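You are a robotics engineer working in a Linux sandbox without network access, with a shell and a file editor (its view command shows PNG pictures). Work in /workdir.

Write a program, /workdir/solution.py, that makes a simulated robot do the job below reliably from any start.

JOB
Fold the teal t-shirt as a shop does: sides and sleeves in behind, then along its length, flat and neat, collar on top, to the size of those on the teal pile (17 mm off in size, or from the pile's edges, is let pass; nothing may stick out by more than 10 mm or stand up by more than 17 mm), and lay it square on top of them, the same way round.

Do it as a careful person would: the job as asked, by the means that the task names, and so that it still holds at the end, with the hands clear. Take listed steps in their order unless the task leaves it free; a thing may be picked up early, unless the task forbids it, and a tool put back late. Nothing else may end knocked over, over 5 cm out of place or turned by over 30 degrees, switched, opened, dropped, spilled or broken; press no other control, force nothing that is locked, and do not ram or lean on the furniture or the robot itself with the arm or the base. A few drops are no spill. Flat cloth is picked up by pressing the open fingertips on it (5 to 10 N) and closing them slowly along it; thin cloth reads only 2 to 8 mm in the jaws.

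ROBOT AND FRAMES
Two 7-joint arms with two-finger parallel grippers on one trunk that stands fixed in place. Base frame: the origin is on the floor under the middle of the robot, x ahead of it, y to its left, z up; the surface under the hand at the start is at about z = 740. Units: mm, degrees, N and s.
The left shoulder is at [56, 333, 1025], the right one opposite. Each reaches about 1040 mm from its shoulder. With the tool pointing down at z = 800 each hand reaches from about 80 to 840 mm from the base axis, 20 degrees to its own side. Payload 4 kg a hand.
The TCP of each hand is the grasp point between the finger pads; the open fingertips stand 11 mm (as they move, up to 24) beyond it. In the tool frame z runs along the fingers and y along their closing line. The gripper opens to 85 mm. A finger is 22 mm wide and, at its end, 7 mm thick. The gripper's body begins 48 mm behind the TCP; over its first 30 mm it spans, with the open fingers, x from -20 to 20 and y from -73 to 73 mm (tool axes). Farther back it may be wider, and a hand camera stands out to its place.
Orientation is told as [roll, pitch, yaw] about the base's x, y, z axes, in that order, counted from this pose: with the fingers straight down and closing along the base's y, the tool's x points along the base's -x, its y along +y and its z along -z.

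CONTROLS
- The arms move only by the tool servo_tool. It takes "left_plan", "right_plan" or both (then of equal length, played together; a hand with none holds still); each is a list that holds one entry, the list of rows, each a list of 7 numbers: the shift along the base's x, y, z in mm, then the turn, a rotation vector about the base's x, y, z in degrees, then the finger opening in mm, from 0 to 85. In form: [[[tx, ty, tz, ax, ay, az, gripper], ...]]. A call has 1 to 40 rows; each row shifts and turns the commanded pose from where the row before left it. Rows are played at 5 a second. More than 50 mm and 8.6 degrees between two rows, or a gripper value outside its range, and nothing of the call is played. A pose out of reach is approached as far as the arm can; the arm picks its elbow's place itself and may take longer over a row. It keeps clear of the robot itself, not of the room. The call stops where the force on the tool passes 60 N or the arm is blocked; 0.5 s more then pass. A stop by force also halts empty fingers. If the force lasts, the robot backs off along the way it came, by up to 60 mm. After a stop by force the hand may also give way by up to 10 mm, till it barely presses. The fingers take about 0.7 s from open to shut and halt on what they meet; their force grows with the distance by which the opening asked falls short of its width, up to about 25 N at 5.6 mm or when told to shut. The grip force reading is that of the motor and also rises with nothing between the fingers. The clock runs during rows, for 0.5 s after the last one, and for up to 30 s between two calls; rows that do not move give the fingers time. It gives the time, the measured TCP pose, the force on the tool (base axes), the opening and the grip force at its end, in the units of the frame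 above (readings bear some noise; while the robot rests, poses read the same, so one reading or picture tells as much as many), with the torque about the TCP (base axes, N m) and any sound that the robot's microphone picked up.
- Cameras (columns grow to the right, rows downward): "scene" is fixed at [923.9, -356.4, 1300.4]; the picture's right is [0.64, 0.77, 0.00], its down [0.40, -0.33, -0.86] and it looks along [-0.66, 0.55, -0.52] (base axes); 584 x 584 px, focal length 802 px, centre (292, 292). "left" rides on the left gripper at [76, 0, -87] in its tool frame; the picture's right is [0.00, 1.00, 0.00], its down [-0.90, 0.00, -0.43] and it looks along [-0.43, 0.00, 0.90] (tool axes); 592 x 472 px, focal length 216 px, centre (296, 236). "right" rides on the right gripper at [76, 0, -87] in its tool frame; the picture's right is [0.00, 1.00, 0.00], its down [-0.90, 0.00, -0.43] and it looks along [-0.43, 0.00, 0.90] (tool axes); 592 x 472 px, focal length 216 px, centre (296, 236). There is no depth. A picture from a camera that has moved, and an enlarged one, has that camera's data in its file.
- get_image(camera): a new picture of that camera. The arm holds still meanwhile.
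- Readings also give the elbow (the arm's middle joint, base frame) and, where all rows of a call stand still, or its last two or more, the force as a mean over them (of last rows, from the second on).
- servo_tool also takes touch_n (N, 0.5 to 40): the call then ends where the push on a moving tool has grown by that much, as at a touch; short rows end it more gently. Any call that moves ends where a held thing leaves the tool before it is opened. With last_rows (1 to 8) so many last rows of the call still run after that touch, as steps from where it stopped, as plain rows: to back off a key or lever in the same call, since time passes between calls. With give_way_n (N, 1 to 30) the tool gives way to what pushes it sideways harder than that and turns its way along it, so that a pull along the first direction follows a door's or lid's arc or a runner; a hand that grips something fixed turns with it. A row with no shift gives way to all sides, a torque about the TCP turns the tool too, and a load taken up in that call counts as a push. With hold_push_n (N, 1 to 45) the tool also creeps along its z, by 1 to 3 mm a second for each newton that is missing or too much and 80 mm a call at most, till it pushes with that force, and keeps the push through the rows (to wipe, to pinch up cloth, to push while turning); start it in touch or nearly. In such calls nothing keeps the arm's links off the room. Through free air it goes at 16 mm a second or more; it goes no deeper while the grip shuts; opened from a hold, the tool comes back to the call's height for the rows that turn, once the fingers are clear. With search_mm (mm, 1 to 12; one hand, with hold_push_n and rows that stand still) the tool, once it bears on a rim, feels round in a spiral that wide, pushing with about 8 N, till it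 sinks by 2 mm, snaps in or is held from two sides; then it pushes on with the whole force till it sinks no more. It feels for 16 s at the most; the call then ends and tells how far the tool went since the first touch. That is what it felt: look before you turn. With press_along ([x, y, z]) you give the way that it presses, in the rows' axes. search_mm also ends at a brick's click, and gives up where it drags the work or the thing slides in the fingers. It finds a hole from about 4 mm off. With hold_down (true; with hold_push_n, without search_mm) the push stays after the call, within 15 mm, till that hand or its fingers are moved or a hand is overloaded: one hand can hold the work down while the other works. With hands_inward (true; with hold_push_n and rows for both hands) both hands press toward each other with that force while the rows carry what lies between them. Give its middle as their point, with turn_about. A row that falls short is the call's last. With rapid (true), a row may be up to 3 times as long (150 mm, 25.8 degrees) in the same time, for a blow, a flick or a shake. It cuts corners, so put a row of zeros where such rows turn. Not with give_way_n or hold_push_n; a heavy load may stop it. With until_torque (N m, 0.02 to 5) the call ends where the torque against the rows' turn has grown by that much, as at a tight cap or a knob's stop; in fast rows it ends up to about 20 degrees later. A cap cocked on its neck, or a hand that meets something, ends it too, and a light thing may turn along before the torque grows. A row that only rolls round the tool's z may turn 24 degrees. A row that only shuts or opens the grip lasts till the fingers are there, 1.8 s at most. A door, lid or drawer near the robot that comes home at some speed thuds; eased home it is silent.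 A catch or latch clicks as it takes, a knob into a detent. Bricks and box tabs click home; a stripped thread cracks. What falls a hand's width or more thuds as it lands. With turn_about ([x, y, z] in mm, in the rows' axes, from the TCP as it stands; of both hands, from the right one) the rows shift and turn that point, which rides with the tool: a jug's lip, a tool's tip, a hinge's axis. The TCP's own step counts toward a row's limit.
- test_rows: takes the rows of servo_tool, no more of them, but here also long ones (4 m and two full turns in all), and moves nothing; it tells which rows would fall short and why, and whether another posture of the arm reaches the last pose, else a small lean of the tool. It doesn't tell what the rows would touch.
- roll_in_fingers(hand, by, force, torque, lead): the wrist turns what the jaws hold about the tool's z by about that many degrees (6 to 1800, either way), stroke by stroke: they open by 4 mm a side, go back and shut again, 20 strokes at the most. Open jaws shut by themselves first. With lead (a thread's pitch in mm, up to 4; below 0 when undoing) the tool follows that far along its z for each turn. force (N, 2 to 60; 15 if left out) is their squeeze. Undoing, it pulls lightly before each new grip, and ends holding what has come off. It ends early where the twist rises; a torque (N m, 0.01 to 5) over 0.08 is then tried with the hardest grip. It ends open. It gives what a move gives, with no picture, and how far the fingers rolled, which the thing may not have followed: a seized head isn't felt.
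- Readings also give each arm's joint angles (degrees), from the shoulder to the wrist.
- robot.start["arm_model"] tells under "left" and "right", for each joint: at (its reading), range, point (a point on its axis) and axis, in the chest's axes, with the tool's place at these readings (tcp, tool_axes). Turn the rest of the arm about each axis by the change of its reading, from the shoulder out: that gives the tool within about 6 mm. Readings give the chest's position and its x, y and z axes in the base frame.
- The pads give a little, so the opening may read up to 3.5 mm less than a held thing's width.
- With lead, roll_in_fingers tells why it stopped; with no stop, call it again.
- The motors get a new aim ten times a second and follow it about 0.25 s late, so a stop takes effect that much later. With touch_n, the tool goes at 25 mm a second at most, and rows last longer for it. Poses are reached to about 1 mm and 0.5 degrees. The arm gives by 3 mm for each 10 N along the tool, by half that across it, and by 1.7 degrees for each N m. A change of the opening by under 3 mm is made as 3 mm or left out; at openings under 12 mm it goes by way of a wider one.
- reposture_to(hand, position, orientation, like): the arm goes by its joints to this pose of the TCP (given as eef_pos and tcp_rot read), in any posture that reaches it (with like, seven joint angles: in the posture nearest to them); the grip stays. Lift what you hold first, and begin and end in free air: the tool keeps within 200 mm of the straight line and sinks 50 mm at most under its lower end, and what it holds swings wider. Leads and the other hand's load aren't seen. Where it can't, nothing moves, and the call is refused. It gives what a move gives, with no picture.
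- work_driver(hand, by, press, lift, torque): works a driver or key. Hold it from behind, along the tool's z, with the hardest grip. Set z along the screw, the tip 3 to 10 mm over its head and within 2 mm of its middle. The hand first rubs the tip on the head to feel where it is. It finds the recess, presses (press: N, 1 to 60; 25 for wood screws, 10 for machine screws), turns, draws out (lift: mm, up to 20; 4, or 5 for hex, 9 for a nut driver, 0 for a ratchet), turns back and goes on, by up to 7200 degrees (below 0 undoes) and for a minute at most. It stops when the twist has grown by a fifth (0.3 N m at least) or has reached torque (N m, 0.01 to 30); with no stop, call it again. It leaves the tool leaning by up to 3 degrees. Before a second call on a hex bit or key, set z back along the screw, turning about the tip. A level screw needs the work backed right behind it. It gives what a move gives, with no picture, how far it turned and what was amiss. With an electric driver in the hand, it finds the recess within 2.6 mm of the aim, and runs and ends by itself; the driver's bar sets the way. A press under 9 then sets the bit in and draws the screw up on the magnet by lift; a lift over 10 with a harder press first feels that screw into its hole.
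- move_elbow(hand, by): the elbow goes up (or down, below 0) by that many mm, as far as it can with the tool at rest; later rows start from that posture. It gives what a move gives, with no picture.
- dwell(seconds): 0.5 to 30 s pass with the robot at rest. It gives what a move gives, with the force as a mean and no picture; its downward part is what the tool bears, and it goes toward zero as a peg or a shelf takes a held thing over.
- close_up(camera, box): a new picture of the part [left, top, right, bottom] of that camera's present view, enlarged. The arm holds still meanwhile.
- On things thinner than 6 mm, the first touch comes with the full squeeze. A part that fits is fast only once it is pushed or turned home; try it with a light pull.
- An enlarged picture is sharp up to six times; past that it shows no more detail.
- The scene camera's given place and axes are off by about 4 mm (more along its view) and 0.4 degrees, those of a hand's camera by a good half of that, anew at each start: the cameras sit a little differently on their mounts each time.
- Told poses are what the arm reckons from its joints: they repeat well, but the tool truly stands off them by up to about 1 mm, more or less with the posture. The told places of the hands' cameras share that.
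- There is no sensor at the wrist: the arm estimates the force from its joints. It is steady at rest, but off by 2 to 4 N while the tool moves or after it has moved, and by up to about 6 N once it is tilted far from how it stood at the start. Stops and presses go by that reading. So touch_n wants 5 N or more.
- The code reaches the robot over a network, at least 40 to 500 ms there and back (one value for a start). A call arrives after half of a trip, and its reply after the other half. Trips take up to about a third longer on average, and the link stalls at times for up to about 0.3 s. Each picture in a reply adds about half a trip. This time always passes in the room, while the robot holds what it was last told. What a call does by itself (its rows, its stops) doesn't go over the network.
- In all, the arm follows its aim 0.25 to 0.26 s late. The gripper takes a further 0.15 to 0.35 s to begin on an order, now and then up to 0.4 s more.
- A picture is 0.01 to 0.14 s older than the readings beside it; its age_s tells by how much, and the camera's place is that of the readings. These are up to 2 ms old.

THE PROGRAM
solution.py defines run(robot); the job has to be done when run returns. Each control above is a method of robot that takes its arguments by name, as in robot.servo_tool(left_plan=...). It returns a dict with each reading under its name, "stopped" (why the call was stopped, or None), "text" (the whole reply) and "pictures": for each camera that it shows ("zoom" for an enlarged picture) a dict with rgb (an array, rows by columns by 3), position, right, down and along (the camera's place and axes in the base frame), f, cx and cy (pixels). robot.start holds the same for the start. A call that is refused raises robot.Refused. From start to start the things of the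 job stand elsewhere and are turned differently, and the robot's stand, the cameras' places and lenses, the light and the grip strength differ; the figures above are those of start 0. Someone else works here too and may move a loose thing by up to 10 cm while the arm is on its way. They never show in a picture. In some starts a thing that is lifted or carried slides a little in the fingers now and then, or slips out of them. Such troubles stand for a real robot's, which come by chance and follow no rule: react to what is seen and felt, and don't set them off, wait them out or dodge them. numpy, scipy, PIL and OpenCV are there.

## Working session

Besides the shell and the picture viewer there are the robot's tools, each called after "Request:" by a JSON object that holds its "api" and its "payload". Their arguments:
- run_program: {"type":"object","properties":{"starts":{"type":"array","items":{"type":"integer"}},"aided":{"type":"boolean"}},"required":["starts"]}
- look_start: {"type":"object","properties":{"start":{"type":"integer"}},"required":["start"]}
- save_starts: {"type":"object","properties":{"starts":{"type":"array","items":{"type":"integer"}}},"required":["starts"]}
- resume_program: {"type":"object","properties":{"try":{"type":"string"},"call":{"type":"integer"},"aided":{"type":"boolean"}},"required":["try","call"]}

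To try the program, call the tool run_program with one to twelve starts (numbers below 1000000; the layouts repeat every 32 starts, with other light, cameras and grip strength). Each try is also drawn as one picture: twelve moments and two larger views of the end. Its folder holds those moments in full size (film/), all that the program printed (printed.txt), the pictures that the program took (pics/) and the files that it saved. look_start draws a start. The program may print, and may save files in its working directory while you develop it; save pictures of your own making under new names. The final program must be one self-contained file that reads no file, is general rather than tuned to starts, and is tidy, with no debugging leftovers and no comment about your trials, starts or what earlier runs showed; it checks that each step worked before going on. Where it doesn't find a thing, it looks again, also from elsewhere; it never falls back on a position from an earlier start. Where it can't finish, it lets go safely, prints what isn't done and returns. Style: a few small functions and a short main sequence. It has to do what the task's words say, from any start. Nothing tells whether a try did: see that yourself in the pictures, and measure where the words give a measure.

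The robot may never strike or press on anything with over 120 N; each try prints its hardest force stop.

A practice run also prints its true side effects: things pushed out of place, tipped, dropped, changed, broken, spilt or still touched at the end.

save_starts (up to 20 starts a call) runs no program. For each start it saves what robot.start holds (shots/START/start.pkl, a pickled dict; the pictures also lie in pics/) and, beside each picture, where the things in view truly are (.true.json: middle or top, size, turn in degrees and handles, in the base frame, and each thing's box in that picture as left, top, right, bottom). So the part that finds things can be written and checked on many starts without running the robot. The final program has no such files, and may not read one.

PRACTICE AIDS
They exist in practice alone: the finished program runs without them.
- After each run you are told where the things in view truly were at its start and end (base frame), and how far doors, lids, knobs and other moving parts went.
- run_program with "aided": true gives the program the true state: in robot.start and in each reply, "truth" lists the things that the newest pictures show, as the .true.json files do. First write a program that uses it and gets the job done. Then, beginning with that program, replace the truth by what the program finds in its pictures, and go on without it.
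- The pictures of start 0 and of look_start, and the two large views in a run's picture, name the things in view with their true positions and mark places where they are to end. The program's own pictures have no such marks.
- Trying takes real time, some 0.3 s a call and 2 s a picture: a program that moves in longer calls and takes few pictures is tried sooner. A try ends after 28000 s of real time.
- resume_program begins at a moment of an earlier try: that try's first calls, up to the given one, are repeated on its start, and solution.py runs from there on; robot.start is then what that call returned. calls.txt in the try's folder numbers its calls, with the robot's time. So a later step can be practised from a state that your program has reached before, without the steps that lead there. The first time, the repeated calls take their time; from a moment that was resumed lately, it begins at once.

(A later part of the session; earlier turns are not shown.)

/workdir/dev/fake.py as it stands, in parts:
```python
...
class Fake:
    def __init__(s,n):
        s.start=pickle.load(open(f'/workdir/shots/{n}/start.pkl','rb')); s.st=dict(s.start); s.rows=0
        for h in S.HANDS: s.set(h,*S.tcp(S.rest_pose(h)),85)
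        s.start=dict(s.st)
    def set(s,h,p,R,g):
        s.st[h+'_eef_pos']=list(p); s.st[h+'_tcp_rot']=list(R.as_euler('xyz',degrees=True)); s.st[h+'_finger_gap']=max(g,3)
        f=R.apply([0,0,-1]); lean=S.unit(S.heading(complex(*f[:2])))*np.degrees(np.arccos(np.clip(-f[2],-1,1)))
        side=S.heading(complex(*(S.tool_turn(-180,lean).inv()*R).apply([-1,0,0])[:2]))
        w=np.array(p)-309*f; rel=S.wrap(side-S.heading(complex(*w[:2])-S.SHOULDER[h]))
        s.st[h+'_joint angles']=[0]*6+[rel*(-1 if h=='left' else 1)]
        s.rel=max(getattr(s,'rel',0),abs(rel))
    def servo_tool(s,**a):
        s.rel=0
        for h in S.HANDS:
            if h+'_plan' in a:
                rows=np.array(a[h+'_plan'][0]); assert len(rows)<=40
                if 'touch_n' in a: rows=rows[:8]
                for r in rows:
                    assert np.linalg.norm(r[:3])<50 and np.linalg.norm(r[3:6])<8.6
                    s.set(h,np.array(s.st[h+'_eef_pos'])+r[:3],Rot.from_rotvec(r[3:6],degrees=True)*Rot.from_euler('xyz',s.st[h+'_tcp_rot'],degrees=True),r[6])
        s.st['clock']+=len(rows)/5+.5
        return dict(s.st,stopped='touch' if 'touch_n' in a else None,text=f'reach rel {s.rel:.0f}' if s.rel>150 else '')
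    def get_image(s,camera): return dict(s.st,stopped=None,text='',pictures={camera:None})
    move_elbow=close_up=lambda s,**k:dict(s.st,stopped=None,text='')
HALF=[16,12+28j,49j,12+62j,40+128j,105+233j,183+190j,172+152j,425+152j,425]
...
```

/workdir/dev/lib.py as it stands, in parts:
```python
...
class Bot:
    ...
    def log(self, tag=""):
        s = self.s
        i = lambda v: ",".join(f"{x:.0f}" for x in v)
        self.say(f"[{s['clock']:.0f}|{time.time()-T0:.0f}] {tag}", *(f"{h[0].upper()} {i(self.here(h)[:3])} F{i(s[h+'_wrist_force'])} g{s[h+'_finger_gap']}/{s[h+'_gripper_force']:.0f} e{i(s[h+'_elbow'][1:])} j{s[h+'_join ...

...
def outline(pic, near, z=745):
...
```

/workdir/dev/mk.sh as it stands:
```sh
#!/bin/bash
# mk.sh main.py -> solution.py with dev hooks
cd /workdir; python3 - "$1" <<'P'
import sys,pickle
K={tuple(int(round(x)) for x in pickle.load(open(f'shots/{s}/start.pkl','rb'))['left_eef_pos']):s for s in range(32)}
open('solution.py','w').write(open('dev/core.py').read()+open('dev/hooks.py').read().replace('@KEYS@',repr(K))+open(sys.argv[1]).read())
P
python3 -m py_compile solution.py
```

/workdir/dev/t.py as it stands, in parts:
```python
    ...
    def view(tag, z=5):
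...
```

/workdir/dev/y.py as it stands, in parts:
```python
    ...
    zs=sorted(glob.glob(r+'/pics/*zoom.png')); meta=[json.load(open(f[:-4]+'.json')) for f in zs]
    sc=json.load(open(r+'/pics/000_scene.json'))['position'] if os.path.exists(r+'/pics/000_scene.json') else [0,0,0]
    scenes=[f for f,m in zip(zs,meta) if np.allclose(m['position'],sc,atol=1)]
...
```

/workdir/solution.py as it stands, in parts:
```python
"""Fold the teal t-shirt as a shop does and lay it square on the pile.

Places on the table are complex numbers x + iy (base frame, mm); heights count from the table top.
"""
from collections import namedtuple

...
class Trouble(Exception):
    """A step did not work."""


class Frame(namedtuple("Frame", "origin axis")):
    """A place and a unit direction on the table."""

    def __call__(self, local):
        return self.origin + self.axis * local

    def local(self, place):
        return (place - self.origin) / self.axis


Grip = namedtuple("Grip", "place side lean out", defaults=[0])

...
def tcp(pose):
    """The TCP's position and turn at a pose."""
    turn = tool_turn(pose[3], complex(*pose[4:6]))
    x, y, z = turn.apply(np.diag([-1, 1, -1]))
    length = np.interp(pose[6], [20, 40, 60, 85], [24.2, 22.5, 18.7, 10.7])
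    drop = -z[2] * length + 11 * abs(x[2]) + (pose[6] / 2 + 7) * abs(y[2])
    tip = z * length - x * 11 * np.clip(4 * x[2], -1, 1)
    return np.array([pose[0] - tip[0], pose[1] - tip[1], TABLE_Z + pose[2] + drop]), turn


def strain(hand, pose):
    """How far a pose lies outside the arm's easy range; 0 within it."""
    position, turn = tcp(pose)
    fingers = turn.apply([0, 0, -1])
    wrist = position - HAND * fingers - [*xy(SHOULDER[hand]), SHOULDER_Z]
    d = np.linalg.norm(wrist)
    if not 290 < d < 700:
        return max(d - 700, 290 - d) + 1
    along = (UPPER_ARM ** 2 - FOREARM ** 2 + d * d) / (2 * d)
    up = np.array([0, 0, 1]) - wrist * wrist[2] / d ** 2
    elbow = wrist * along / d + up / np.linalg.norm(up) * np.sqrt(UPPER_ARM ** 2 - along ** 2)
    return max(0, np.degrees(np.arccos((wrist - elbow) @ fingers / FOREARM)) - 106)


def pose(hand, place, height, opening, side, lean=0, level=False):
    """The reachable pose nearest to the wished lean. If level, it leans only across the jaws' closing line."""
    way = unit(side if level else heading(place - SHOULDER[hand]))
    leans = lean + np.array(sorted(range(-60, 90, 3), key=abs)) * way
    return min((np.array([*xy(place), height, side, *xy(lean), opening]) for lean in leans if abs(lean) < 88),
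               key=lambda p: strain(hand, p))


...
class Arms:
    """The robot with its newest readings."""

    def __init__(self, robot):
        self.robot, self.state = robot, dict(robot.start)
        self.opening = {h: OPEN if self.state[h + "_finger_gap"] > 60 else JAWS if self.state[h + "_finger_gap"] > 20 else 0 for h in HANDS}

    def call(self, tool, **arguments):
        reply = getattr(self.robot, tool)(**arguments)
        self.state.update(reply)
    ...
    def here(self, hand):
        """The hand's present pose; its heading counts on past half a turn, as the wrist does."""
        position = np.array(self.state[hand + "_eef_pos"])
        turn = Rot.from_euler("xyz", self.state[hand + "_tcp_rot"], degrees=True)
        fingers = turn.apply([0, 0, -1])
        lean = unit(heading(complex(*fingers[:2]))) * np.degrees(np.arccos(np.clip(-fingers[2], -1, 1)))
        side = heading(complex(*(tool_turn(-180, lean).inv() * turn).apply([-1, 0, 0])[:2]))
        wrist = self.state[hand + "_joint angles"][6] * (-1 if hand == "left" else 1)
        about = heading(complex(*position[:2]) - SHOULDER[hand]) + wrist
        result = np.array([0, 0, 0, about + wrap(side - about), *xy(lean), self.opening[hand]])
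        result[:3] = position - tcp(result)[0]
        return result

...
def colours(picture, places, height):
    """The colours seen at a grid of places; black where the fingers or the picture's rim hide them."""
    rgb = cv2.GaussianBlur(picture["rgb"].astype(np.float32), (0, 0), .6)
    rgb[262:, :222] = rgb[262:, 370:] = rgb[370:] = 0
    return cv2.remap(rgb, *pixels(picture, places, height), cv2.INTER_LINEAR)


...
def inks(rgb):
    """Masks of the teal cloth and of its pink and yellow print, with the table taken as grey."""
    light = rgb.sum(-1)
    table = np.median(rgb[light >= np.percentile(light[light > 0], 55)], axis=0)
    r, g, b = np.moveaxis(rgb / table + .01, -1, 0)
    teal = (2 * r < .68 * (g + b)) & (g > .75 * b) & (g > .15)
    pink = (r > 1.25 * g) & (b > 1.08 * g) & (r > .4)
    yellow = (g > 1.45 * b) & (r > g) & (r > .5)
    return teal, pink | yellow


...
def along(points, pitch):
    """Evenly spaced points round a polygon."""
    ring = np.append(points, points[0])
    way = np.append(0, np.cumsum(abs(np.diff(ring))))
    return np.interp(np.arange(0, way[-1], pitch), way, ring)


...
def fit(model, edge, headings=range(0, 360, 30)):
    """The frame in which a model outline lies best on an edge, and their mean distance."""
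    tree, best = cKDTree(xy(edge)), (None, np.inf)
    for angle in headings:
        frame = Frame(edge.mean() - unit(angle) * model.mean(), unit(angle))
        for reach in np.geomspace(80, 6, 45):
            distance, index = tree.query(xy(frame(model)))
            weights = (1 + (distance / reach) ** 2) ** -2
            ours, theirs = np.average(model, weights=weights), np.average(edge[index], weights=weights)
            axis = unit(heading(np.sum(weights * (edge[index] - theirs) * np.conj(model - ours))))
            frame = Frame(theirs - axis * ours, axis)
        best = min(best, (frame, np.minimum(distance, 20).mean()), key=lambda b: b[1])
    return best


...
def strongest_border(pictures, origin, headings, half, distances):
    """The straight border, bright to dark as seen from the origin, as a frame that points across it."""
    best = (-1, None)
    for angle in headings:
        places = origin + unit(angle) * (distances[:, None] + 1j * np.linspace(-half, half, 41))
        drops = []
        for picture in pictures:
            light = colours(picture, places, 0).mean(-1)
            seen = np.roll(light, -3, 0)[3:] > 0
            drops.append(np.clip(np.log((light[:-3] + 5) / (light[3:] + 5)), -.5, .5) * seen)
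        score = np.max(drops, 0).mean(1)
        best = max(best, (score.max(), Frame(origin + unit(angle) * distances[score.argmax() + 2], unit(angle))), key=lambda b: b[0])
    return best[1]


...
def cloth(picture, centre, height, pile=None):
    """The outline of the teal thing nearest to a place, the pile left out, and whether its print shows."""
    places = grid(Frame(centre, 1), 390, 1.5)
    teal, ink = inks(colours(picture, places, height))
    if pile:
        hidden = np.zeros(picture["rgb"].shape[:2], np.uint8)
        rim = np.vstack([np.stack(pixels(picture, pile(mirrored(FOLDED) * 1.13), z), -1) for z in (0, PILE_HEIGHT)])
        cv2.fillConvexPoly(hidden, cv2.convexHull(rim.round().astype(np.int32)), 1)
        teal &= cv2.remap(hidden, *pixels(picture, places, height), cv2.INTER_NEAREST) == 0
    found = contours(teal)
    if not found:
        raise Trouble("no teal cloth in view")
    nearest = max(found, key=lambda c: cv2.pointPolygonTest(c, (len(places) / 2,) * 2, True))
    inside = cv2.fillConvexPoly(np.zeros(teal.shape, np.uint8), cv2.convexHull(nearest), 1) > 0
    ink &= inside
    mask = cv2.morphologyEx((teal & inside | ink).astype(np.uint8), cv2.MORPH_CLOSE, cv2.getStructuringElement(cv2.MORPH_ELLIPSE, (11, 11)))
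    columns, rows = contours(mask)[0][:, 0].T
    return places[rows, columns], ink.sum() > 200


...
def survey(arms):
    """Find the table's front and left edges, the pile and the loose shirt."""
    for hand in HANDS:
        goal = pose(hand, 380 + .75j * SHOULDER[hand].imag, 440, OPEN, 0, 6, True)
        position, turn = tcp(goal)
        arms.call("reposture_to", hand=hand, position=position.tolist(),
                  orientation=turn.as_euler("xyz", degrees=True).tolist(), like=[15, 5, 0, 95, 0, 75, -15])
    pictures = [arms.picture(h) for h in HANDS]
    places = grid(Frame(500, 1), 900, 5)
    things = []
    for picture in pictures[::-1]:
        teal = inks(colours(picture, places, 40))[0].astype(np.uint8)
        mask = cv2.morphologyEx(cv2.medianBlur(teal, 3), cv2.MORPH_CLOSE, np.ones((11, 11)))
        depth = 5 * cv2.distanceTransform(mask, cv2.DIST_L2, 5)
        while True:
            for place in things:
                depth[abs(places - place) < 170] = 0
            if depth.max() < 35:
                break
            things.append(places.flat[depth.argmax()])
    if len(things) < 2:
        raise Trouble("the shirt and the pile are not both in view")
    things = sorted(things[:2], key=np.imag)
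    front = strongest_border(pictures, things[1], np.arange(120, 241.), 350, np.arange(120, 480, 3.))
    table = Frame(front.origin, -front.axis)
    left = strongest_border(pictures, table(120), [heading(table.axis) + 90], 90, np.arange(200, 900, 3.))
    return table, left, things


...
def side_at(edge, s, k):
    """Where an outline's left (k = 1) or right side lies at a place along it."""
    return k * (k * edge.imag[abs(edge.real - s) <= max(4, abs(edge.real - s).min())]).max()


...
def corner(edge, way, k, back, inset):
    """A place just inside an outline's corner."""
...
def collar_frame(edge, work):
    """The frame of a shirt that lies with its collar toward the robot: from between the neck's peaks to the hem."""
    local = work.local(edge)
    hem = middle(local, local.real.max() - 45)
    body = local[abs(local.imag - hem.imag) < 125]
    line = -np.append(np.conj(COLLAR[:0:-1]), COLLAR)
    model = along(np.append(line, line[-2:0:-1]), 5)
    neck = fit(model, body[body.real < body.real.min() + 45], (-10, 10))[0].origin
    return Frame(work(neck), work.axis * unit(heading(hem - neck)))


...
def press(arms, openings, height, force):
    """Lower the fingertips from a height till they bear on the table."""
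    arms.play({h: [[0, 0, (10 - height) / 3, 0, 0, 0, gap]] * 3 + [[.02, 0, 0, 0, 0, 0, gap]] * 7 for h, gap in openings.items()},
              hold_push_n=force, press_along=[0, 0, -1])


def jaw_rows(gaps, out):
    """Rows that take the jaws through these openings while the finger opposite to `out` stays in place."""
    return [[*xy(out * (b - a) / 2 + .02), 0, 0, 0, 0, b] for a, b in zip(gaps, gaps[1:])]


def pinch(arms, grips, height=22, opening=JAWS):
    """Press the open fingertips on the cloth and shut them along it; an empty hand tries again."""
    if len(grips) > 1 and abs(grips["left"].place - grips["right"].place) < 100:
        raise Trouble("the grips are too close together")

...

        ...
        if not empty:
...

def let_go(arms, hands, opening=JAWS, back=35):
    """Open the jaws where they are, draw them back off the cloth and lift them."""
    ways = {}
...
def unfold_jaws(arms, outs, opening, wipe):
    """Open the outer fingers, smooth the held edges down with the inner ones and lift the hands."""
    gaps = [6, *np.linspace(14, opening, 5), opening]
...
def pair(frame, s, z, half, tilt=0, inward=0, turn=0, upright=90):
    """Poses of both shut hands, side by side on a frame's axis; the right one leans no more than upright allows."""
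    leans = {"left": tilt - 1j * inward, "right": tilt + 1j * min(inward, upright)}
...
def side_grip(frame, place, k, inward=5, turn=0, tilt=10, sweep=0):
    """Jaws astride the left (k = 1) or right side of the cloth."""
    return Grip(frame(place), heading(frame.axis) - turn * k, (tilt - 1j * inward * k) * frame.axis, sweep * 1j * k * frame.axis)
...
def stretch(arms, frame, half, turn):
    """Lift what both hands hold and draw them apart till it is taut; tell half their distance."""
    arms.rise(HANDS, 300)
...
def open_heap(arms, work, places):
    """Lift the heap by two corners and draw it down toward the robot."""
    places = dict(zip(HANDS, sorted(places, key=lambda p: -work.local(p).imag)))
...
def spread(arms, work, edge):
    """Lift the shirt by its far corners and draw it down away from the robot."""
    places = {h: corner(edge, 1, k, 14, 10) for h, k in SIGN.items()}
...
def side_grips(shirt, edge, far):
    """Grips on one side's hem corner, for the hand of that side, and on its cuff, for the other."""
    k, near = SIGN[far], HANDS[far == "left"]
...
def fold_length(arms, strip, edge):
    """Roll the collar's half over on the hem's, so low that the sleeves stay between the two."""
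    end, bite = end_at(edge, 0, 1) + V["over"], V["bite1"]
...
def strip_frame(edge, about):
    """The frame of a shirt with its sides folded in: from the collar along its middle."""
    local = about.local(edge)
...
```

```bash
cd /workdir && cp dev/core.py dev/core_025.py && cat > dev/core.py <<'EOF'
"""Fold the teal t-shirt as a shop does and lay it square on the pile.

Places on the table are complex numbers x + iy (base frame, mm); heights count from the table top.
In a frame's own terms a place is s + it: s along its axis, t to the left of it.
"""
from collections import namedtuple
from contextlib import suppress

import cv2
import numpy as np
from scipy.spatial import cKDTree
from scipy.spatial.transform import Rotation as Rot

HANDS = ("left", "right")
OTHER = {"left": "right", "right": "left"}
SIGN = {"left": 1, "right": -1}
SHOULDER = {"left": 58 + 333j, "right": 58 - 333j}
SHOULDER_Z, UPPER_ARM, FOREARM, HAND, REACH = 1025, 421, 314, 309, 950
TABLE_Z, PILE_HEIGHT = 740, 62
OPEN = 85
LENGTH, WIDTH = 229, 189  # of a shirt on the pile
STRIP = 170  # between the side folds, which widen later

# Half outlines: of the collar, and of a shirt on the pile.
COLLAR = [-16, -12 + 28j, 49j, -12 + 62j, -27 + 95j, -36 + 113j]
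FOLDED = [97, 100 + 28j, 108 + 49j, 96 + 61j, 87 + 86j, 70 + 90j, -60 + 85j, -104 + 81j, -109 + 50j, -110]

# Where a hand pinches, the heading of its camera's side, its lean, and the way from which one finger sweeps in.
Grip = namedtuple("Grip", "place side lean out", defaults=[0])


class Trouble(Exception):
    """A step did not work."""


class Frame(namedtuple("Frame", "origin axis")):
    """A place and a unit direction on the table."""

    def __call__(self, local):
        return self.origin + self.axis * local

    def local(self, place):
        return (place - self.origin) / self.axis

    def at(self, local, toward=1):
        return Frame(self(local), self.axis * toward / abs(toward))


def unit(degrees):
    return np.exp(1j * np.radians(degrees))


def heading(vector):
    return np.degrees(np.angle(vector))


def wrap(degrees):
    return (degrees + 180) % 360 - 180


def xy(places):
    return np.stack([np.real(places), np.imag(places)], -1)


# ---------------------------------------------------------------- arms
# A pose: x, y and height of the fingertips, heading of the camera's side, lean (x, y), opening.

def tool_turn(side, lean):
    return Rot.from_rotvec([lean.imag, -lean.real, 0], degrees=True) * Rot.from_euler("z", side + 180, degrees=True)


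def tcp(pose):
    """The TCP's position and turn at a pose."""
    turn = tool_turn(pose[3], complex(*pose[4:6]))
    x, y, z = turn.apply(np.diag([-1, 1, -1]))
    length = np.interp(pose[6], [20, 40, 60, 85], [24.2, 22.5, 18.7, 10.7])
    drop = -z[2] * length + 11 * abs(x[2]) + (pose[6] / 2 + 7) * abs(y[2])
    tip = z * length - x * 11 * np.clip(4 * x[2], -1, 1)
    return np.array([pose[0] - tip[0], pose[1] - tip[1], TABLE_Z + pose[2] + drop]), turn


def strain(hand, pose):
    """How far a pose lies outside the arm's easy range; 0 within it."""
    position, turn = tcp(pose)
    fingers = turn.apply([0, 0, -1])
    wrist = position - HAND * fingers - [*xy(SHOULDER[hand]), SHOULDER_Z]
    d = np.linalg.norm(wrist)
    if not 290 < d < 700:
        return max(d - 700, 290 - d) + 1
    along = (UPPER_ARM ** 2 - FOREARM ** 2 + d * d) / (2 * d)
    up = np.array([0, 0, 1]) - wrist * wrist[2] / d ** 2
    elbow = wrist * along / d + up / np.linalg.norm(up) * np.sqrt(UPPER_ARM ** 2 - along ** 2)
    return max(0, np.degrees(np.arccos((wrist - elbow) @ fingers / FOREARM)) - 106)


def pose(hand, place, height, opening, side, lean=0, level=False):
    """The reachable pose nearest to the wished lean. If level, it leans only across the jaws' closing line."""
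    way = unit(side if level else heading(place - SHOULDER[hand]))
    leans = lean + np.array(sorted(range(-60, 90, 3), key=abs)) * way
    return min((np.array([*xy(place), height, side, *xy(lean), opening]) for lean in leans if abs(lean) < 88),
               key=lambda p: strain(hand, p))


def rows_along(poses):
    steps = [tcp(p) for p in poses]
    return np.array([[*(b[0] - a[0]), *(b[1] * a[1].inv()).as_rotvec(degrees=True), poses[-1][6]]
                     for a, b in zip(steps, steps[1:])])


def leg(start, goal, step):
    """The hands' poses and rows from a start to a goal, a pair for each row."""
    for count in range(1, 200):
        poses = np.linspace(start, goal, count + 1)
        rows = np.stack([rows_along(one) for one in poses.swapaxes(0, 1)], 1)
        if np.linalg.norm(rows[..., :3], axis=-1).max() < step and np.linalg.norm(rows[..., 3:6], axis=-1).max() < 8.4:
            return list(zip(poses[1:], rows))


class Arms:
    """The robot with its newest readings."""

    def __init__(self, robot):
        self.robot, self.state = robot, dict(robot.start)
        self.opening = {h: min(self.state[h + "_finger_gap"], OPEN) for h in HANDS}

    def call(self, tool, **arguments):
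        try:
            reply = getattr(self.robot, tool)(**arguments)
        except self.robot.Refused as refusal:
            raise Trouble(f"{tool} was refused: {refusal}") from refusal
        self.state.update(reply)
        return reply

    def play(self, rows, **options):
        """Play rows; tell why they were stopped, if so."""
        self.opening.update({h: r[-1][6] for h, r in rows.items()})
        plans = {h + "_plan": [np.array(r, float).tolist()] for h, r in rows.items()}
        return self.call("servo_tool", **plans, **options)["stopped"]

    def here(self, hand):
        """The hand's present pose; its heading counts on past half a turn, as the wrist does."""
        position = np.array(self.state[hand + "_eef_pos"])
        turn = Rot.from_euler("xyz", self.state[hand + "_tcp_rot"], degrees=True)
        fingers = turn.apply([0, 0, -1])
        lean = unit(heading(complex(*fingers[:2]))) * np.degrees(np.arccos(np.clip(-fingers[2], -1, 1)))
        side = heading(complex(*(tool_turn(-180, lean).inv() * turn).apply([-1, 0, 0])[:2]))
        about = heading(complex(*position[:2]) - SHOULDER[hand]) - SIGN[hand] * self.state[hand + "_joint angles"][6]
        result = np.array([0, 0, 0, about + wrap(side - about), *xy(lean), self.opening[hand]])
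        result[:3] = position - tcp(result)[0]
        return result

    def place(self, hand):
        return complex(*self.here(hand)[:2])

    def half_span(self):
        return abs(self.place("left") - self.place("right")) / 2

    def holds(self, hand):
        return self.opening[hand] == 0 and self.state[hand + "_finger_gap"] > .6

    def move(self, *goals, step=45, **options):
        """Take the hands together through goals, each a pose for every hand; after a hitch go on from where they are."""
        hands, goals = list(goals[0]), [np.array(list(goal.values())) for goal in goals]
        for _ in range(5):
            goals = [np.array([self.here(h) for h in hands]), *goals]
            poses, rows = map(np.array, zip(*(row for a, b in zip(goals, goals[1:]) for row in leg(a, b, step))))
            stopped = self.play(dict(zip(hands, rows[:40].swapaxes(0, 1))), **options)
            if stopped and "touch_n" in options:
                return
            if stopped and "left the tool" not in stopped:
                raise Trouble(stopped)
            off = abs(poses[:40] - [self.here(h) for h in hands])[..., :4].max((1, 2))
            done = len(off) if off[-1] < 7 else off.argmin() + 1
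            if done == len(poses) and off[-1] < 7:
                return
            if done < 40 and not stopped:
                self.raise_elbows(hands)
            poses[..., 6] = rows[..., 6]
            goals = poses[min(done, len(poses) - 1):]
        raise Trouble("a hand does not reach its place")

    def lifted(self, hands, by):
        return {h: self.here(h) + [0, 0, by, 0, 0, 0, 0] for h in hands}

    def raise_elbows(self, hands):
        """Bring elbows that have swung aside back up, clear of the other arm and of the room."""
        for hand in hands:
            arm = Frame(SHOULDER[hand], unit(heading(self.place(hand) - SHOULDER[hand])))
            if abs(arm.local(complex(*self.state[hand + "_elbow"][:2])).imag) > 45:
                self.call("move_elbow", hand=hand, by=150)

    def picture(self, hand):
        return self.call("get_image", camera=hand)["pictures"][hand]


# ---------------------------------------------------------------- pictures

def pixels(picture, places, height):
    ray = np.concatenate([xy(places), np.full((*np.shape(places), 1), TABLE_Z + height)], -1) - picture["position"]
    depth = np.maximum(ray @ picture["along"], 1)
    return [(picture[c] - .5 + picture["f"] * (ray @ picture[axis]) / depth).astype(np.float32)
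            for c, axis in (("cx", "right"), ("cy", "down"))]


def smoothed(picture):
    return cv2.GaussianBlur(picture["rgb"].astype(np.float32), (0, 0), .6)


def colours(picture, places, height):
    """The colours seen at a grid of places; black where the fingers or the picture's rim hide them."""
    rgb = smoothed(picture)
    rgb[262:, :222] = rgb[262:, 370:] = rgb[370:] = 0
    return cv2.remap(rgb, *pixels(picture, places, height), cv2.INTER_LINEAR)


def grid(centre, half, pitch):
    steps = np.arange(-half, half + 1, pitch)
    return centre + steps[:, None] + 1j * steps


def inks(rgb):
    """Masks of the teal cloth and of its pink and yellow print, with the table taken as grey."""
    light = rgb.sum(-1)
    table = np.median(rgb[light >= np.percentile(light[light > 0], 55)], axis=0)
    r, g, b = np.moveaxis(rgb / table + .01, -1, 0)
    teal = (2 * r < .68 * (g + b)) & (g > .75 * b) & (g > .15)
    pink = (r > 1.25 * g) & (b > 1.08 * g) & (r > .4)
    yellow = (g > 1.45 * b) & (r > g) & (r > .5)
    return teal, pink | yellow


def contours(mask):
    mask = cv2.morphologyEx(mask.astype(np.uint8), cv2.MORPH_OPEN, np.ones((3, 3)))
    found = cv2.findContours(mask, cv2.RETR_EXTERNAL, cv2.CHAIN_APPROX_NONE)[0]
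    return sorted((c for c in found if cv2.contourArea(c) > 2500), key=cv2.contourArea, reverse=True)


def cloth(picture, centre, height, pile=None):
    """The outline of the teal thing nearest to a place, the pile left out, and whether its print shows."""
    places = grid(centre, 390, 1.5)
    teal, ink = inks(colours(picture, places, height))
    if pile:
        hidden = np.zeros(picture["rgb"].shape[:2], np.uint8)
        rim = np.vstack([np.stack(pixels(picture, pile(mirrored(FOLDED) * 1.13), z), -1) for z in (0, PILE_HEIGHT)])
        cv2.fillConvexPoly(hidden, cv2.convexHull(rim.round().astype(np.int32)), 1)
        teal &= cv2.remap(hidden, *pixels(picture, places, height), cv2.INTER_NEAREST) == 0
    found = contours(teal)
    if not found:
        raise Trouble("no teal cloth is in view")
    nearest = max(found, key=lambda c: cv2.pointPolygonTest(c, (len(places) / 2,) * 2, True))
    inside = cv2.fillConvexPoly(np.zeros(teal.shape, np.uint8), cv2.convexHull(nearest), 1) > 0
    mask = cv2.morphologyEx(((teal | ink) & inside).astype(np.uint8), cv2.MORPH_CLOSE,
                            cv2.getStructuringElement(cv2.MORPH_ELLIPSE, (11, 11)))
    columns, rows = contours(mask)[0][:, 0].T
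    return places[rows, columns], (ink & inside).sum() > 200


def teal_things(pictures):
    """The middles of the teal things on the table, from right to left."""
    places, things = grid(500, 900, 5), []
    for picture in pictures:
        teal = inks(colours(picture, places, 40))[0].astype(np.uint8)
        mask = cv2.morphologyEx(cv2.medianBlur(teal, 3), cv2.MORPH_CLOSE, np.ones((11, 11)))
        depth = 5 * cv2.distanceTransform(mask, cv2.DIST_L2, 5)
        while True:
            for place in things:
                depth[abs(places - place) < 170] = 0
            if depth.max() < 35:
                break
            things.append(places.flat[depth.argmax()])
    return sorted(things[:2], key=np.imag)


def strongest_border(pictures, origin, headings, half, distances):
    """The straight border, bright to dark as seen from the origin, as a frame that points across it."""
    best = (-1, None)
    for angle in headings:
        places = origin + unit(angle) * (distances[:, None] + 1j * np.linspace(-half, half, 41))
        drops = []
        for picture in pictures:
            light = colours(picture, places, 0).mean(-1)
            drops.append(np.clip(np.log((light[:-3] + 5) / (light[3:] + 5)), -.5, .5) * (light[3:] > 0))
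        score = np.max(drops, 0).mean(1)
        border = Frame(origin + unit(angle) * distances[score.argmax() + 2], unit(angle))
        best = max(best, (score.max(), border), key=lambda b: b[0])
    return best[1]


def layer_left_behind(picture, hand):
    """Whether cloth shows outside the shut outer finger."""
    teal = inks(smoothed(picture)[:300])[0][:, ::SIGN[hand]]
    return teal[262:, 240:276].sum() > 10


# ---------------------------------------------------------------- outlines

def along(points, pitch):
    """Evenly spaced points round a polygon."""
    ring = np.append(points, points[0])
    way = np.append(0, np.cumsum(abs(np.diff(ring))))
    return np.interp(np.arange(0, way[-1], pitch), way, ring)


def mirrored(half):
    return along(np.append(half, np.conj(half[-2:0:-1])), 6)


def fit(model, edge, headings=range(0, 360, 30)):
    """The frame in which a model outline lies best on an edge, and their mean distance."""
    tree, best = cKDTree(xy(edge)), (None, np.inf)
    for angle in headings:
        frame = Frame(edge.mean() - unit(angle) * model.mean(), unit(angle))
        for reach in np.geomspace(80, 6, 45):
            distance, index = tree.query(xy(frame(model)))
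            weights = (1 + (distance / reach) ** 2) ** -2
            ours, theirs = np.average(model, weights=weights), np.average(edge[index], weights=weights)
            axis = unit(heading(np.sum(weights * (edge[index] - theirs) * np.conj(model - ours))))
            frame = Frame(theirs - axis * ours, axis)
        best = min(best, (frame, np.minimum(distance, 20).mean()), key=lambda b: b[1])
    return best


def sharpest_corners(edge):
    """Places just inside the two sharpest corners of an outline that lie well apart."""
    edge = along(edge, 2)
    ahead, behind = (np.roll(edge, k) - edge for k in (-16, 16))
    turn = heading(ahead / -behind)
    turn *= np.sign(turn.sum())
    first = turn.argmax()
    second = np.where(abs(edge - edge[first]) > 130, turn, -180).argmax()
    left_first = sorted((first, second), key=lambda i: -edge[i].imag)
    return [edge[i] + inset * unit(heading(ahead[i] + behind[i])) for i, inset in zip(left_first, (21, 18))]


def extreme(edge, direction):
    return edge[(edge * np.conj(direction)).real.argmax()]


def side_at(edge, s, k):
    """Where an outline's left (k = 1) or right side lies at a place along it."""
    return k * (k * edge.imag[abs(edge.real - s) <= max(4, abs(edge.real - s).min())]).max()


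def end_at(edge, t):
    """Where an outline's far end lies at a place across it."""
    return side_at(1j * np.conj(edge), t, 1)


def width_at(edge, s):
    return side_at(edge, s, 1) - side_at(edge, s, -1)


def middle(edge, s):
    return s + .5j * (side_at(edge, s, 1) + side_at(edge, s, -1))


def far_corner(edge, k):
    """A place just inside an outline's far left (k = 1) or right corner."""
    s = end_at(edge, side_at(edge, extreme(edge, 1 + k * 1j).real - 14, k) - 18 * k) - 14
    return s + 1j * (side_at(edge, s, k) - 10 * k)


def collar_frame(edge, about):
    """The frame of a shirt that lies with its collar toward the robot: from between the neck's peaks to the hem."""
    local = about.local(edge)
    hem = middle(local, local.real.max() - 45)
    body = local[abs(local.imag - hem.imag) < 125]
    line = -np.append(np.conj(COLLAR[:0:-1]), COLLAR)
    model = along(np.append(line, line[-2:0:-1]), 5)
    neck = fit(model, body[body.real < body.real.min() + 45], (-10, 10))[0].origin
    return about.at(neck, hem - neck)


def strip_frame(edge, about):
    """The frame of a shirt with its sides folded in: from the collar along its middle."""
    local = about.local(edge)
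    a, b = (np.mean(span) + 1j * np.median([middle(local, s).imag for s in np.linspace(*span, 9)])
            for span in ((45, 130), (290, 400)))
    line = about.at(a, b - a)
    return line.at(line.local(edge).real.min())


def packet_frame(edge, about):
    """The frame at the middle of a folded shirt."""
    local = about.local(edge)
    a, b = middle(local, local.real.min() + 35), middle(local, local.real.max() - 55)
    line = about.at(a, b - a)
    local = line.local(edge)
    return line.at((local.real.min() + local.real.max()) / 2)


# ---------------------------------------------------------------- looking

def look_pose(hand, view, height):
    return pose(hand, view(-60), height - 110, OPEN, heading(view.axis), 9 * view.axis, True)


def look(arms, hand, view, height):
    """A picture from above a frame's origin, with the other hand out of the way."""
    other = OTHER[hand]
    arms.move({hand: look_pose(hand, view, height), other: look_pose(other, Frame(SHOULDER[other] + 402, 1), 490)})
    arms.raise_elbows(HANDS)
    return arms.picture(hand)


def find(arms, hand, view, height, level, pile=None):
    """The outline at a level and the print of the teal thing at a frame's origin; looks around if it is not there."""
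    for shift in (0, 120j, -120j, -100):
        with suppress(Trouble):
            return cloth(look(arms, hand, view.at(shift), height), view.origin, level, pile)
    raise Trouble("the cloth is not to be found")


def find_pile(arms, place, axis):
    for _ in range(3):
        edge, _ = find(arms, "right", Frame(place, axis), 430, PILE_HEIGHT - 9)
        pile, error = fit(mirrored(FOLDED), edge[abs(edge - place) < 200])
        if error < 3 and abs(pile.origin - place) < 60:
            return pile
        place = pile.origin
    raise Trouble("the pile is not to be found")


def survey(arms):
    """Find the pile, the loose shirt and a free place for the work, with its axis square to the table's edge."""
    for reach, turn in ((380, 0), (480, 25)):
        for hand, k in SIGN.items():
            position, rotation = tcp(pose(hand, reach + 250j * k, 440, OPEN, turn * k, 6 * unit(turn * k), True))
            arms.call("reposture_to", hand=hand, position=position.tolist(),
                      orientation=rotation.as_euler("xyz", degrees=True).tolist(), like=[15, 5, 0, 95, 0, 75, -15])
        pictures = [arms.picture(h) for h in ("right", "left")]
        things = teal_things(pictures)
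        if len(things) == 2:
            break
    else:
        raise Trouble("the shirt and the pile are not both to be found")
    table = strongest_border(pictures, things[1], np.arange(120, 241.), 350, np.arange(120, 480, 3.)).at(0, -1)
    left = strongest_border(pictures, table(120), [heading(table.axis) + 90], 90, np.arange(200, 900, 3.))
    pile, base = find_pile(arms, things[0], table.axis), table.local(0)
    across = max(base.imag, table.local(pile(mirrored(FOLDED))).imag.max() + 255)
    work = table.at(max(25, base.real + 290) + 1j * min(across, table.local(left.origin).imag - 300))
    if abs(work(425 + 140j) - SHOULDER["left"]) > REACH:
        raise Trouble("the table has no place that both hands reach")
    return work, pile, things[1]


# ---------------------------------------------------------------- handling cloth

def press(arms, openings, height, force):
    """Lower the fingertips from a height till they bear on the table."""
    for descent in ([(10 - height) / 3] * 3, [], []):
        arms.play({h: [[.02, 0, z, 0, 0, 0, gap] for z in descent + [0] * 7] for h, gap in openings.items()},
                  hold_push_n=force, press_along=[0, 0, -1])
        if all(arms.state[h + "_wrist_force"][2] > force - 2.5 for h in openings):
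            return


def jaw_rows(gaps, out):
    """Rows that take the jaws through these openings while the finger opposite to `out` stays in place."""
    return [[*xy(out * (b - a) / 2 + .02), 0, 0, 0, 0, b] for a, b in zip(gaps, gaps[1:])]


def pinch(arms, grips, height, opening, under=None, force=7):
    """Press the open fingertips on the cloth and shut them along it. One hand may come in under the other's arm."""
    if len(grips) > 1 and abs(grips["left"].place - grips["right"].place) < 100:
        raise Trouble("the grips are too close together")

    def above(hands, z, gap):
        return {h: pose(h, g.place + g.out * gap / 2, z, gap, g.side, g.lean, True) for h, g in grips.items() if h in hands}

    way = [above(grips, z, opening) for z in (height + 100, height + 100, height)]
    if under in grips:
        way[0][under][1] += 300 * SIGN[under]
        way[1][under][2] -= 65
    arms.move(*way)
    empty = list(grips)
    for gap in (opening, opening + 10, opening + 20):
        press(arms, dict.fromkeys(empty, gap), height, force)
        gaps = [*np.linspace(gap, 13, 6), 0, 0, 0, 0] if any(grips[h].out for h in empty) else [gap] + [0] * 5
        arms.play({h: jaw_rows(gaps, grips[h].out) for h in empty}, hold_push_n=force, press_along=[0, 0, -1])
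        arms.play({h: [[0, 0, 12, 0, 0, 0, 0]] for h in empty})
        empty = [h for h in grips if not arms.holds(h)]
        if not empty:
            return
        arms.move(*[above(empty, height, min(gap + 10, OPEN))] * 4)
    raise Trouble("the fingers do not catch the cloth")


def let_go(arms):
    """Open the jaws where they are, draw them back off the cloth and lift them."""
    opened = {h: np.append(arms.here(h)[:6], 30) for h in HANDS}
    back = {h: p + [*tcp(p)[1].apply([0, 0, 35]), 0, 0, 0, 0] for h, p in opened.items()}
    arms.move(*[opened] * 4, back, {h: np.array([*p[:2], opened[h][2] + 110, *p[3:]]) for h, p in back.items()})


def open_outward(arms, outs, opening, wipe=0):
    """Open the outer fingers, smooth the held edges down with the inner ones and lift the hands."""
    gaps = [6, *np.linspace(14, opening, 5), opening]
    rows = {h: jaw_rows(gaps, out) + [[*xy(out * wipe / 3), 3, 0, 0, 0, opening]] * 3 for h, out in outs.items()}
    if arms.play({h: r + [[0, 0, 35, 0, 0, 0, opening]] * 3 for h, r in rows.items()}):
        arms.move(*[arms.lifted(outs, 0)] * 3, arms.lifted(outs, 100))


def set_down(arms):
    """Lower what the hands still hold, let go of it and lift them."""
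    holding = [h for h in HANDS if arms.holds(h)]
    with suppress(Trouble):
        if holding:
            arms.move({h: arms.lifted([h], min(0, 110 - arms.here(h)[2]))[h] for h in holding})
    with suppress(Trouble):
        let_go(arms)


def pair(frame, s, z, half, tilt=0, inward=0, turn=0, upright=90):
    """Poses of both shut hands, side by side on a frame's axis; the right one leans no more than upright allows."""
    leans = {"left": tilt - 1j * inward, "right": tilt + 1j * min(inward, upright)}
    return {h: pose(h, frame(s + 1j * half * k), z, 0, heading(frame.axis) - turn * k, leans[h] * frame.axis)
            for h, k in SIGN.items()}


def side_grip(frame, place, k, inward=5, turn=0, tilt=10, sweep=0):
    """Jaws astride the left (k = 1) or right side of the cloth."""
    lean, out = tilt - 1j * inward * k, sweep * 1j * k
    return Grip(frame(place), heading(frame.axis) - turn * k, lean * frame.axis, out * frame.axis)


def sideways(frame):
    return {h: 1j * k * frame.axis for h, k in SIGN.items()}


def turned(grips, goals, course):
    """Poses from grips to goals; the course lists the share of the way, the height in ways and the share of the turn."""
    def between(hand, way, height, turn):
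        a, b = grips[hand], goals[hand]
        lean = a.lean + (b.lean - a.lean) * turn - 10 * a.out * np.sin(np.pi * turn)
        return pose(hand, a.place + (b.place - a.place) * way, height * abs(b.place - a.place) + 8 * way, 0,
                    a.side + (b.side - a.side) * turn, lean)

    return [{h: between(h, *point) for h in grips} for point in course]


# ---------------------------------------------------------------- laying the shirt flat

def stretch(arms, work, half, turn):
    """Lift what both hands hold and draw them apart till it is taut; tell half their distance."""
    arms.move(arms.lifted(HANDS, 300), pair(work, 240, 450, half, 24, 8, turn))
    if not all(map(arms.holds, HANDS)):
        return half
    arms.move(pair(work, 240, 450, 240, 24, 8, turn), step=5.1, touch_n=5)
    return arms.half_span() - 5


def open_heap(arms, work, edge):
    """Lift the heap by two corners and draw it down toward the robot."""
    places = dict(zip(HANDS, sorted(sharpest_corners(edge), key=lambda p: -work.local(p).imag)))
    grips = {}
    for hand in HANDS:
        side, across, tilt = heading(places[hand] - SHOULDER[hand]), places[OTHER[hand]] - places[hand], 18
        if abs(across) < 210:
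            side, tilt = heading(across) + np.clip(wrap(side - heading(across)), -45, 45), 24
        grips[hand] = Grip(places[hand], side, tilt * unit(side))
    pinch(arms, grips, 26, 30)
    half = stretch(arms, work, max(abs(across) / 2 - 10, 100), 18)
    arms.move(*(pair(work, s, z, half, 22, 8, 18) for s, z in ((480, 370), (400, 275), (145, 22), (100, 5))))
    let_go(arms)


def spread(arms, work, edge):
    """Lift the shirt by its far corners and draw it down away from the robot."""
    places = {h: far_corner(work.local(edge), k) for h, k in SIGN.items()}
    pinch(arms, {h: side_grip(work, places[h], k) for h, k in SIGN.items()}, 22, 36)
    half = stretch(arms, work, abs(places["left"] - places["right"]) / 2 - 15, 0)
    way = ((-20, 460, 10), (-20, 440, 10), (50, 350, 10), (375, 25, 30), (425, 5, 30))
    arms.move(*(pair(work, s, z, half, 15, inward) for s, z, inward in way))
    let_go(arms)


def lay_flat(arms, work, pile, heap):
    """Work the shirt till it lies flat on its front, collar toward the robot; tell its outline."""
    edge, face = find(arms, "left", Frame(heap, work.axis), 420, 12, pile)
    for _ in range(6):
        local = work.local(edge)
        hem = abs(far_corner(local, 1) - far_corner(local, -1))
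        if not face and 235 < hem < 310 and 400 < np.ptp(local.real) < 460 and np.ptp(local.imag) > 330:
            return edge
        try:
            (spread if hem > 205 and width_at(local, local.real.max() - 30) > 200 else open_heap)(arms, work, edge)
        except Trouble:
            set_down(arms)
        edge, face = find(arms, "left", work.at(225), 540, 5, pile)
    raise Trouble("the shirt does not lie flat")


# ---------------------------------------------------------------- folding

def side_grips(shirt, edge, side):
    """Grips on one side's hem corner, for the hand of that side, and on its cuff, for the other."""
    k, local = SIGN[side], shirt.local(edge)
    s = np.clip(extreme(local[local.real < 200], 1j * k).real + 10, 115, 140)
    cuff = Grip(shirt(s + 1j * (side_at(local, s, k) - 12 * k)), heading(shirt.axis) + 25 * k, 25 * unit(25 * k) * shirt.axis)
    return {side: side_grip(shirt, far_corner(local, k), k), OTHER[side]: cuff}


def drag(arms, shirt, edge, side, by):
    """Draw the shirt toward one side, so that its other sleeve unrolls from under it; tell the grips then."""
    grips = side_grips(shirt, edge, side)
    pinch(arms, grips, 28, 38, OTHER[side])
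    grips = {h: grip._replace(place=grip.place + 1j * SIGN[side] * by * shirt.axis) for h, grip in grips.items()}
    arms.move({h: pose(h, grip.place, 14, 0, grip.side, grip.lean) for h, grip in grips.items()}, step=20)
    return grips


def turn_in(arms, shirt, grips, side):
    """Carry the held hem corner and cuff over the back, as if mirrored in the fold."""
    k, goals = SIGN[side], {}
    for hand, grip in grips.items():
        place = np.conj(shirt.local(grip.place)) + 1j * k * (STRIP + 34)
        goals[hand] = side_grip(shirt, place, k, -25) if hand == side else side_grip(shirt, place, k, -45, -10, 15)
    arc = ((.07, .21, .07), (.25, .36, .25), (.5, .42, .5), (.75, .36, .75), (.93, .21, .93), (1, 0, 1))
    arms.move(*turned(grips, goals, arc), step=30)
    open_outward(arms, dict.fromkeys(grips, -1j * k * shirt.axis), 34)


def fold_side(arms, shirt, pile, side, edge):
    """Fold in what lies beyond one side's fold till nothing does; tell the outline then."""
    for _ in range(3):
        grips = {h: grip for h, grip in side_grips(shirt, edge, side).items()
                 if SIGN[side] * shirt.local(grip.place).imag > STRIP / 2 + 24}
        if not grips:
            return edge
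        pinch(arms, grips, 28, 38, OTHER[side])
        turn_in(arms, shirt, grips, side)
        edge, _ = find(arms, "left", shirt.at(215), 540, 9, pile)
    raise Trouble(f"the {side} side does not stay folded")


def fold_sides(arms, work, pile, edge):
    """Free both sleeves and fold the sides with them over the back; tell the strip's frame and outline."""
    drag(arms, collar_frame(edge, work), edge, "left", 70)
    open_outward(arms, dict.fromkeys(HANDS, 1j * work.axis), 34, 10)
    edge, _ = find(arms, "left", work.at(225 + 60j), 540, 5, pile)
    shirt = collar_frame(edge, work)
    turn_in(arms, shirt.at(-80j), drag(arms, shirt, edge, "right", 80), "right")
    shirt = shirt.at(-80j)
    edge = fold_side(arms, shirt, pile, "right", find(arms, "left", shirt.at(215), 540, 9, pile)[0])
    a, b = (s + 1j * side_at(shirt.local(edge), s, -1) for s in (70, 370))
    shirt = shirt.at(a, b - a).at(-70 + .5j * STRIP)
    edge = fold_side(arms, shirt, pile, "left", edge)
    return strip_frame(edge, shirt), edge


def fold_length(arms, strip, edge):
    """Roll the collar's half over on the hem's, so low that the sleeves stay between the two."""
    local = strip.local(edge)
    places = {h: 38 + 1j * (side_at(local, 45, k) - 20 * k) for h, k in SIGN.items()}
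    half = abs(places["left"] - places["right"]) / 2 + 4
    grips = {h: side_grip(strip, places[h], k, 12, 155, -20, 1) for h, k in SIGN.items()}
    goals = {h: side_grip(strip, end_at(local, 0) - 6 + 1j * half * k, k, 24, 0, 20) for h, k in SIGN.items()}
    pinch(arms, grips, 32, 40)
    course = ((.02, .07, .15), (.07, .125, .45), (.17, .16, .75), (.3, .17, 1), (.6, .17, 1), (.85, .175, 1),
              (.966, .155, 1), (.992, .07, 1), (1, .01, 1))
    arms.move(*turned(grips, goals, course), step=30)
    open_outward(arms, sideways(strip), 36)


# ---------------------------------------------------------------- stacking

def take_packet(arms, strip, hem, pile):
    """Take all layers at both sides of the open end; tell the frame between the grips and their place in the packet."""
    for bite in (46, 50, 54):
        edge, face = find(arms, "left", strip.at(330), 440, 14, pile)
        packet = packet_frame(edge, strip)
        top, below = packet.local(edge), packet.local(hem)
        if not face or abs(np.ptp(top.real) - LENGTH) > 30 or np.ptp(top.imag) > WIDTH + 30:
            raise Trouble("the shirt is not folded to size")
        s = min(top.real.max() - 58, end_at(below, 0) - 28)
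        outer = {h: k * side_at(top, s - 10, k) + 15 for h, k in SIGN.items()}
        gap = bite + 15 + np.clip(max(outer[h] - 15 - k * side_at(below, s - 10, k) for h, k in SIGN.items()), 0, 8)
        places = {h: s + 1j * k * (outer[h] - .65 * gap) for h, k in SIGN.items()}
        pinch(arms, {h: side_grip(packet, places[h], k, 16, 0, 20, .3) for h, k in SIGN.items()}, 38, gap, force=9)
        at, half = sum(places.values()) / 2, arms.half_span()
        held = packet.at(at)
        arms.move(pair(held, -8, 45, half, 20, 22), pair(held, -22, 80, half, 20, 22), step=30)
        arms.move(pair(held, -22, 80, half + 30, 20, 22), step=3.1, touch_n=5)
        if all(arms.holds(h) and not layer_left_behind(arms.picture(h), h) for h in HANDS):
            return held, at, s - top.real.min()
        half = arms.half_span() - 3
        arms.move(pair(held, -8, 45, half, 20, 22), pair(held, 2, 14, half, 20, 22), step=25)
        open_outward(arms, sideways(packet), 40, 6)
    raise Trouble("the fingers do not hold all layers")


def stack(arms, held, at, hang, pile):
    """Lift the held packet till it hangs, carry it over and draw it down on the pile."""
    half, top = arms.half_span() - 5, PILE_HEIGHT
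    high = top + hang + 35
    arms.move(*(pair(held, s, z, half, tilt, 22) for s, z, tilt in ((-60, 130, 15), (-140, hang + 20, 10), (-170, high, 5))),
              step=30)
    arms.raise_elbows(["right"])
    goal, near = pile.at(1j * (at.imag - 2)), at.real - hang
    arms.move(pair(Frame(goal(0) + 100j, goal.axis), -100, high, half, 0, 22, 0, 10), step=35)
    arms.raise_elbows(["right"])
    if not all(map(arms.holds, HANDS)):
        arms.move(pair(held, -170, high, half, 5, 22), pair(held, 0, 15, half, 20, 22))
        raise Trouble("the folded shirt slipped from the fingers")
    way = ((near, hang + 35, 0), (near, hang - 5, 0), (near + 25, hang - 55, 5), (at.real - 18, 45, 18), (at.real + 4, 18, 20))
    arms.move(*(pair(goal, s, top + z, half, tilt, 22, 0, 10) for s, z, tilt in way), step=25)
    open_outward(arms, sideways(pile), 40, 6)


def pat(arms, pile):
    """Press the shirt flat on the pile with the right hand's open fingertips."""
    arms.move({"left": look_pose("left", Frame(SHOULDER["left"] + 402, 1), 490)})
    for place in (55 - 50j, 55 + 50j, -15 + 40j, -15 - 40j, -85 - 45j, -85 + 45j):
        above = {"right": pose("right", pile(place), PILE_HEIGHT + 48, 60, heading(pile.axis), 0, True)}
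        arms.move(above)
        press(arms, {"right": 60}, 48, 12)
        arms.move(above)


def push_pile(arms, pile, by, lean=0):
    """Slide the pile to its left (by > 0) or right with the open fingers of the right hand."""
    k, side = np.sign(by), heading(pile.axis) + 90
    touch = -k * (WIDTH / 2 + 11)

    def at(t, z):
        return {"right": pose("right", pile(1j * t), z, OPEN, side, lean * k * 1j * pile.axis, True)}

    arms.move(at(touch - 30 * k, 180), at(touch - 30 * k, 9))
    arms.move(at(touch + by, 9), at(touch + by - 25 * k, 9), step=10)
    arms.move(at(touch + by - 25 * k, 180))


def fetch_pile(arms, pile, axis):
    """Bring a pile that the left hand cannot serve nearer; tell where it is then."""
    pile = find_pile(arms, pile.origin, axis)
    by = next(t for t in range(0, 1000, 10) if t > 180 or abs(pile(60 + 1j * (60 + t)) - SHOULDER["left"]) < REACH)
    if by < 20:
        return pile
    push_pile(arms, pile, by)
    return find_pile(arms, pile(1j * by), axis)


def check_stack(arms, pile, axis):
    """Look that the shirt on the pile has its size and place."""
    edge, face = find(arms, "right", Frame(pile.origin, axis), 430, PILE_HEIGHT + 11)
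    local = pile.local(edge)
    off = np.array([local.real.max(), -local.real.min(), local.imag.max(), -local.imag.min()]) - np.repeat([LENGTH, WIDTH], 2) / 2
    if not face or off.max() > 10 or off.min() < -17:
        raise Trouble(f"the shirt is not square on the pile: its edges are {off.round()} mm off")


def fold_and_stack(arms):
    work, pile, heap = survey(arms)
    edge = lay_flat(arms, work, pile, heap)
    strip, edge = fold_sides(arms, work, pile, edge)
    fold_length(arms, strip, edge)
    home, pile = pile, fetch_pile(arms, pile, work.axis)
    stack(arms, *take_packet(arms, strip, edge, pile), pile)
    pat(arms, pile)
    back = pile.local(home.origin).imag
    if back < -25:
        push_pile(arms, pile, back, 25)
        pile = pile.at(1j * back)
    check_stack(arms, pile, work.axis)


def run(robot):
    arms = Arms(robot)
    try:
        fold_and_stack(arms)
    except Trouble as trouble:
        set_down(arms)
        print("Not done:", trouble)
EOF
cat > dev/hooks.py <<'EOF'


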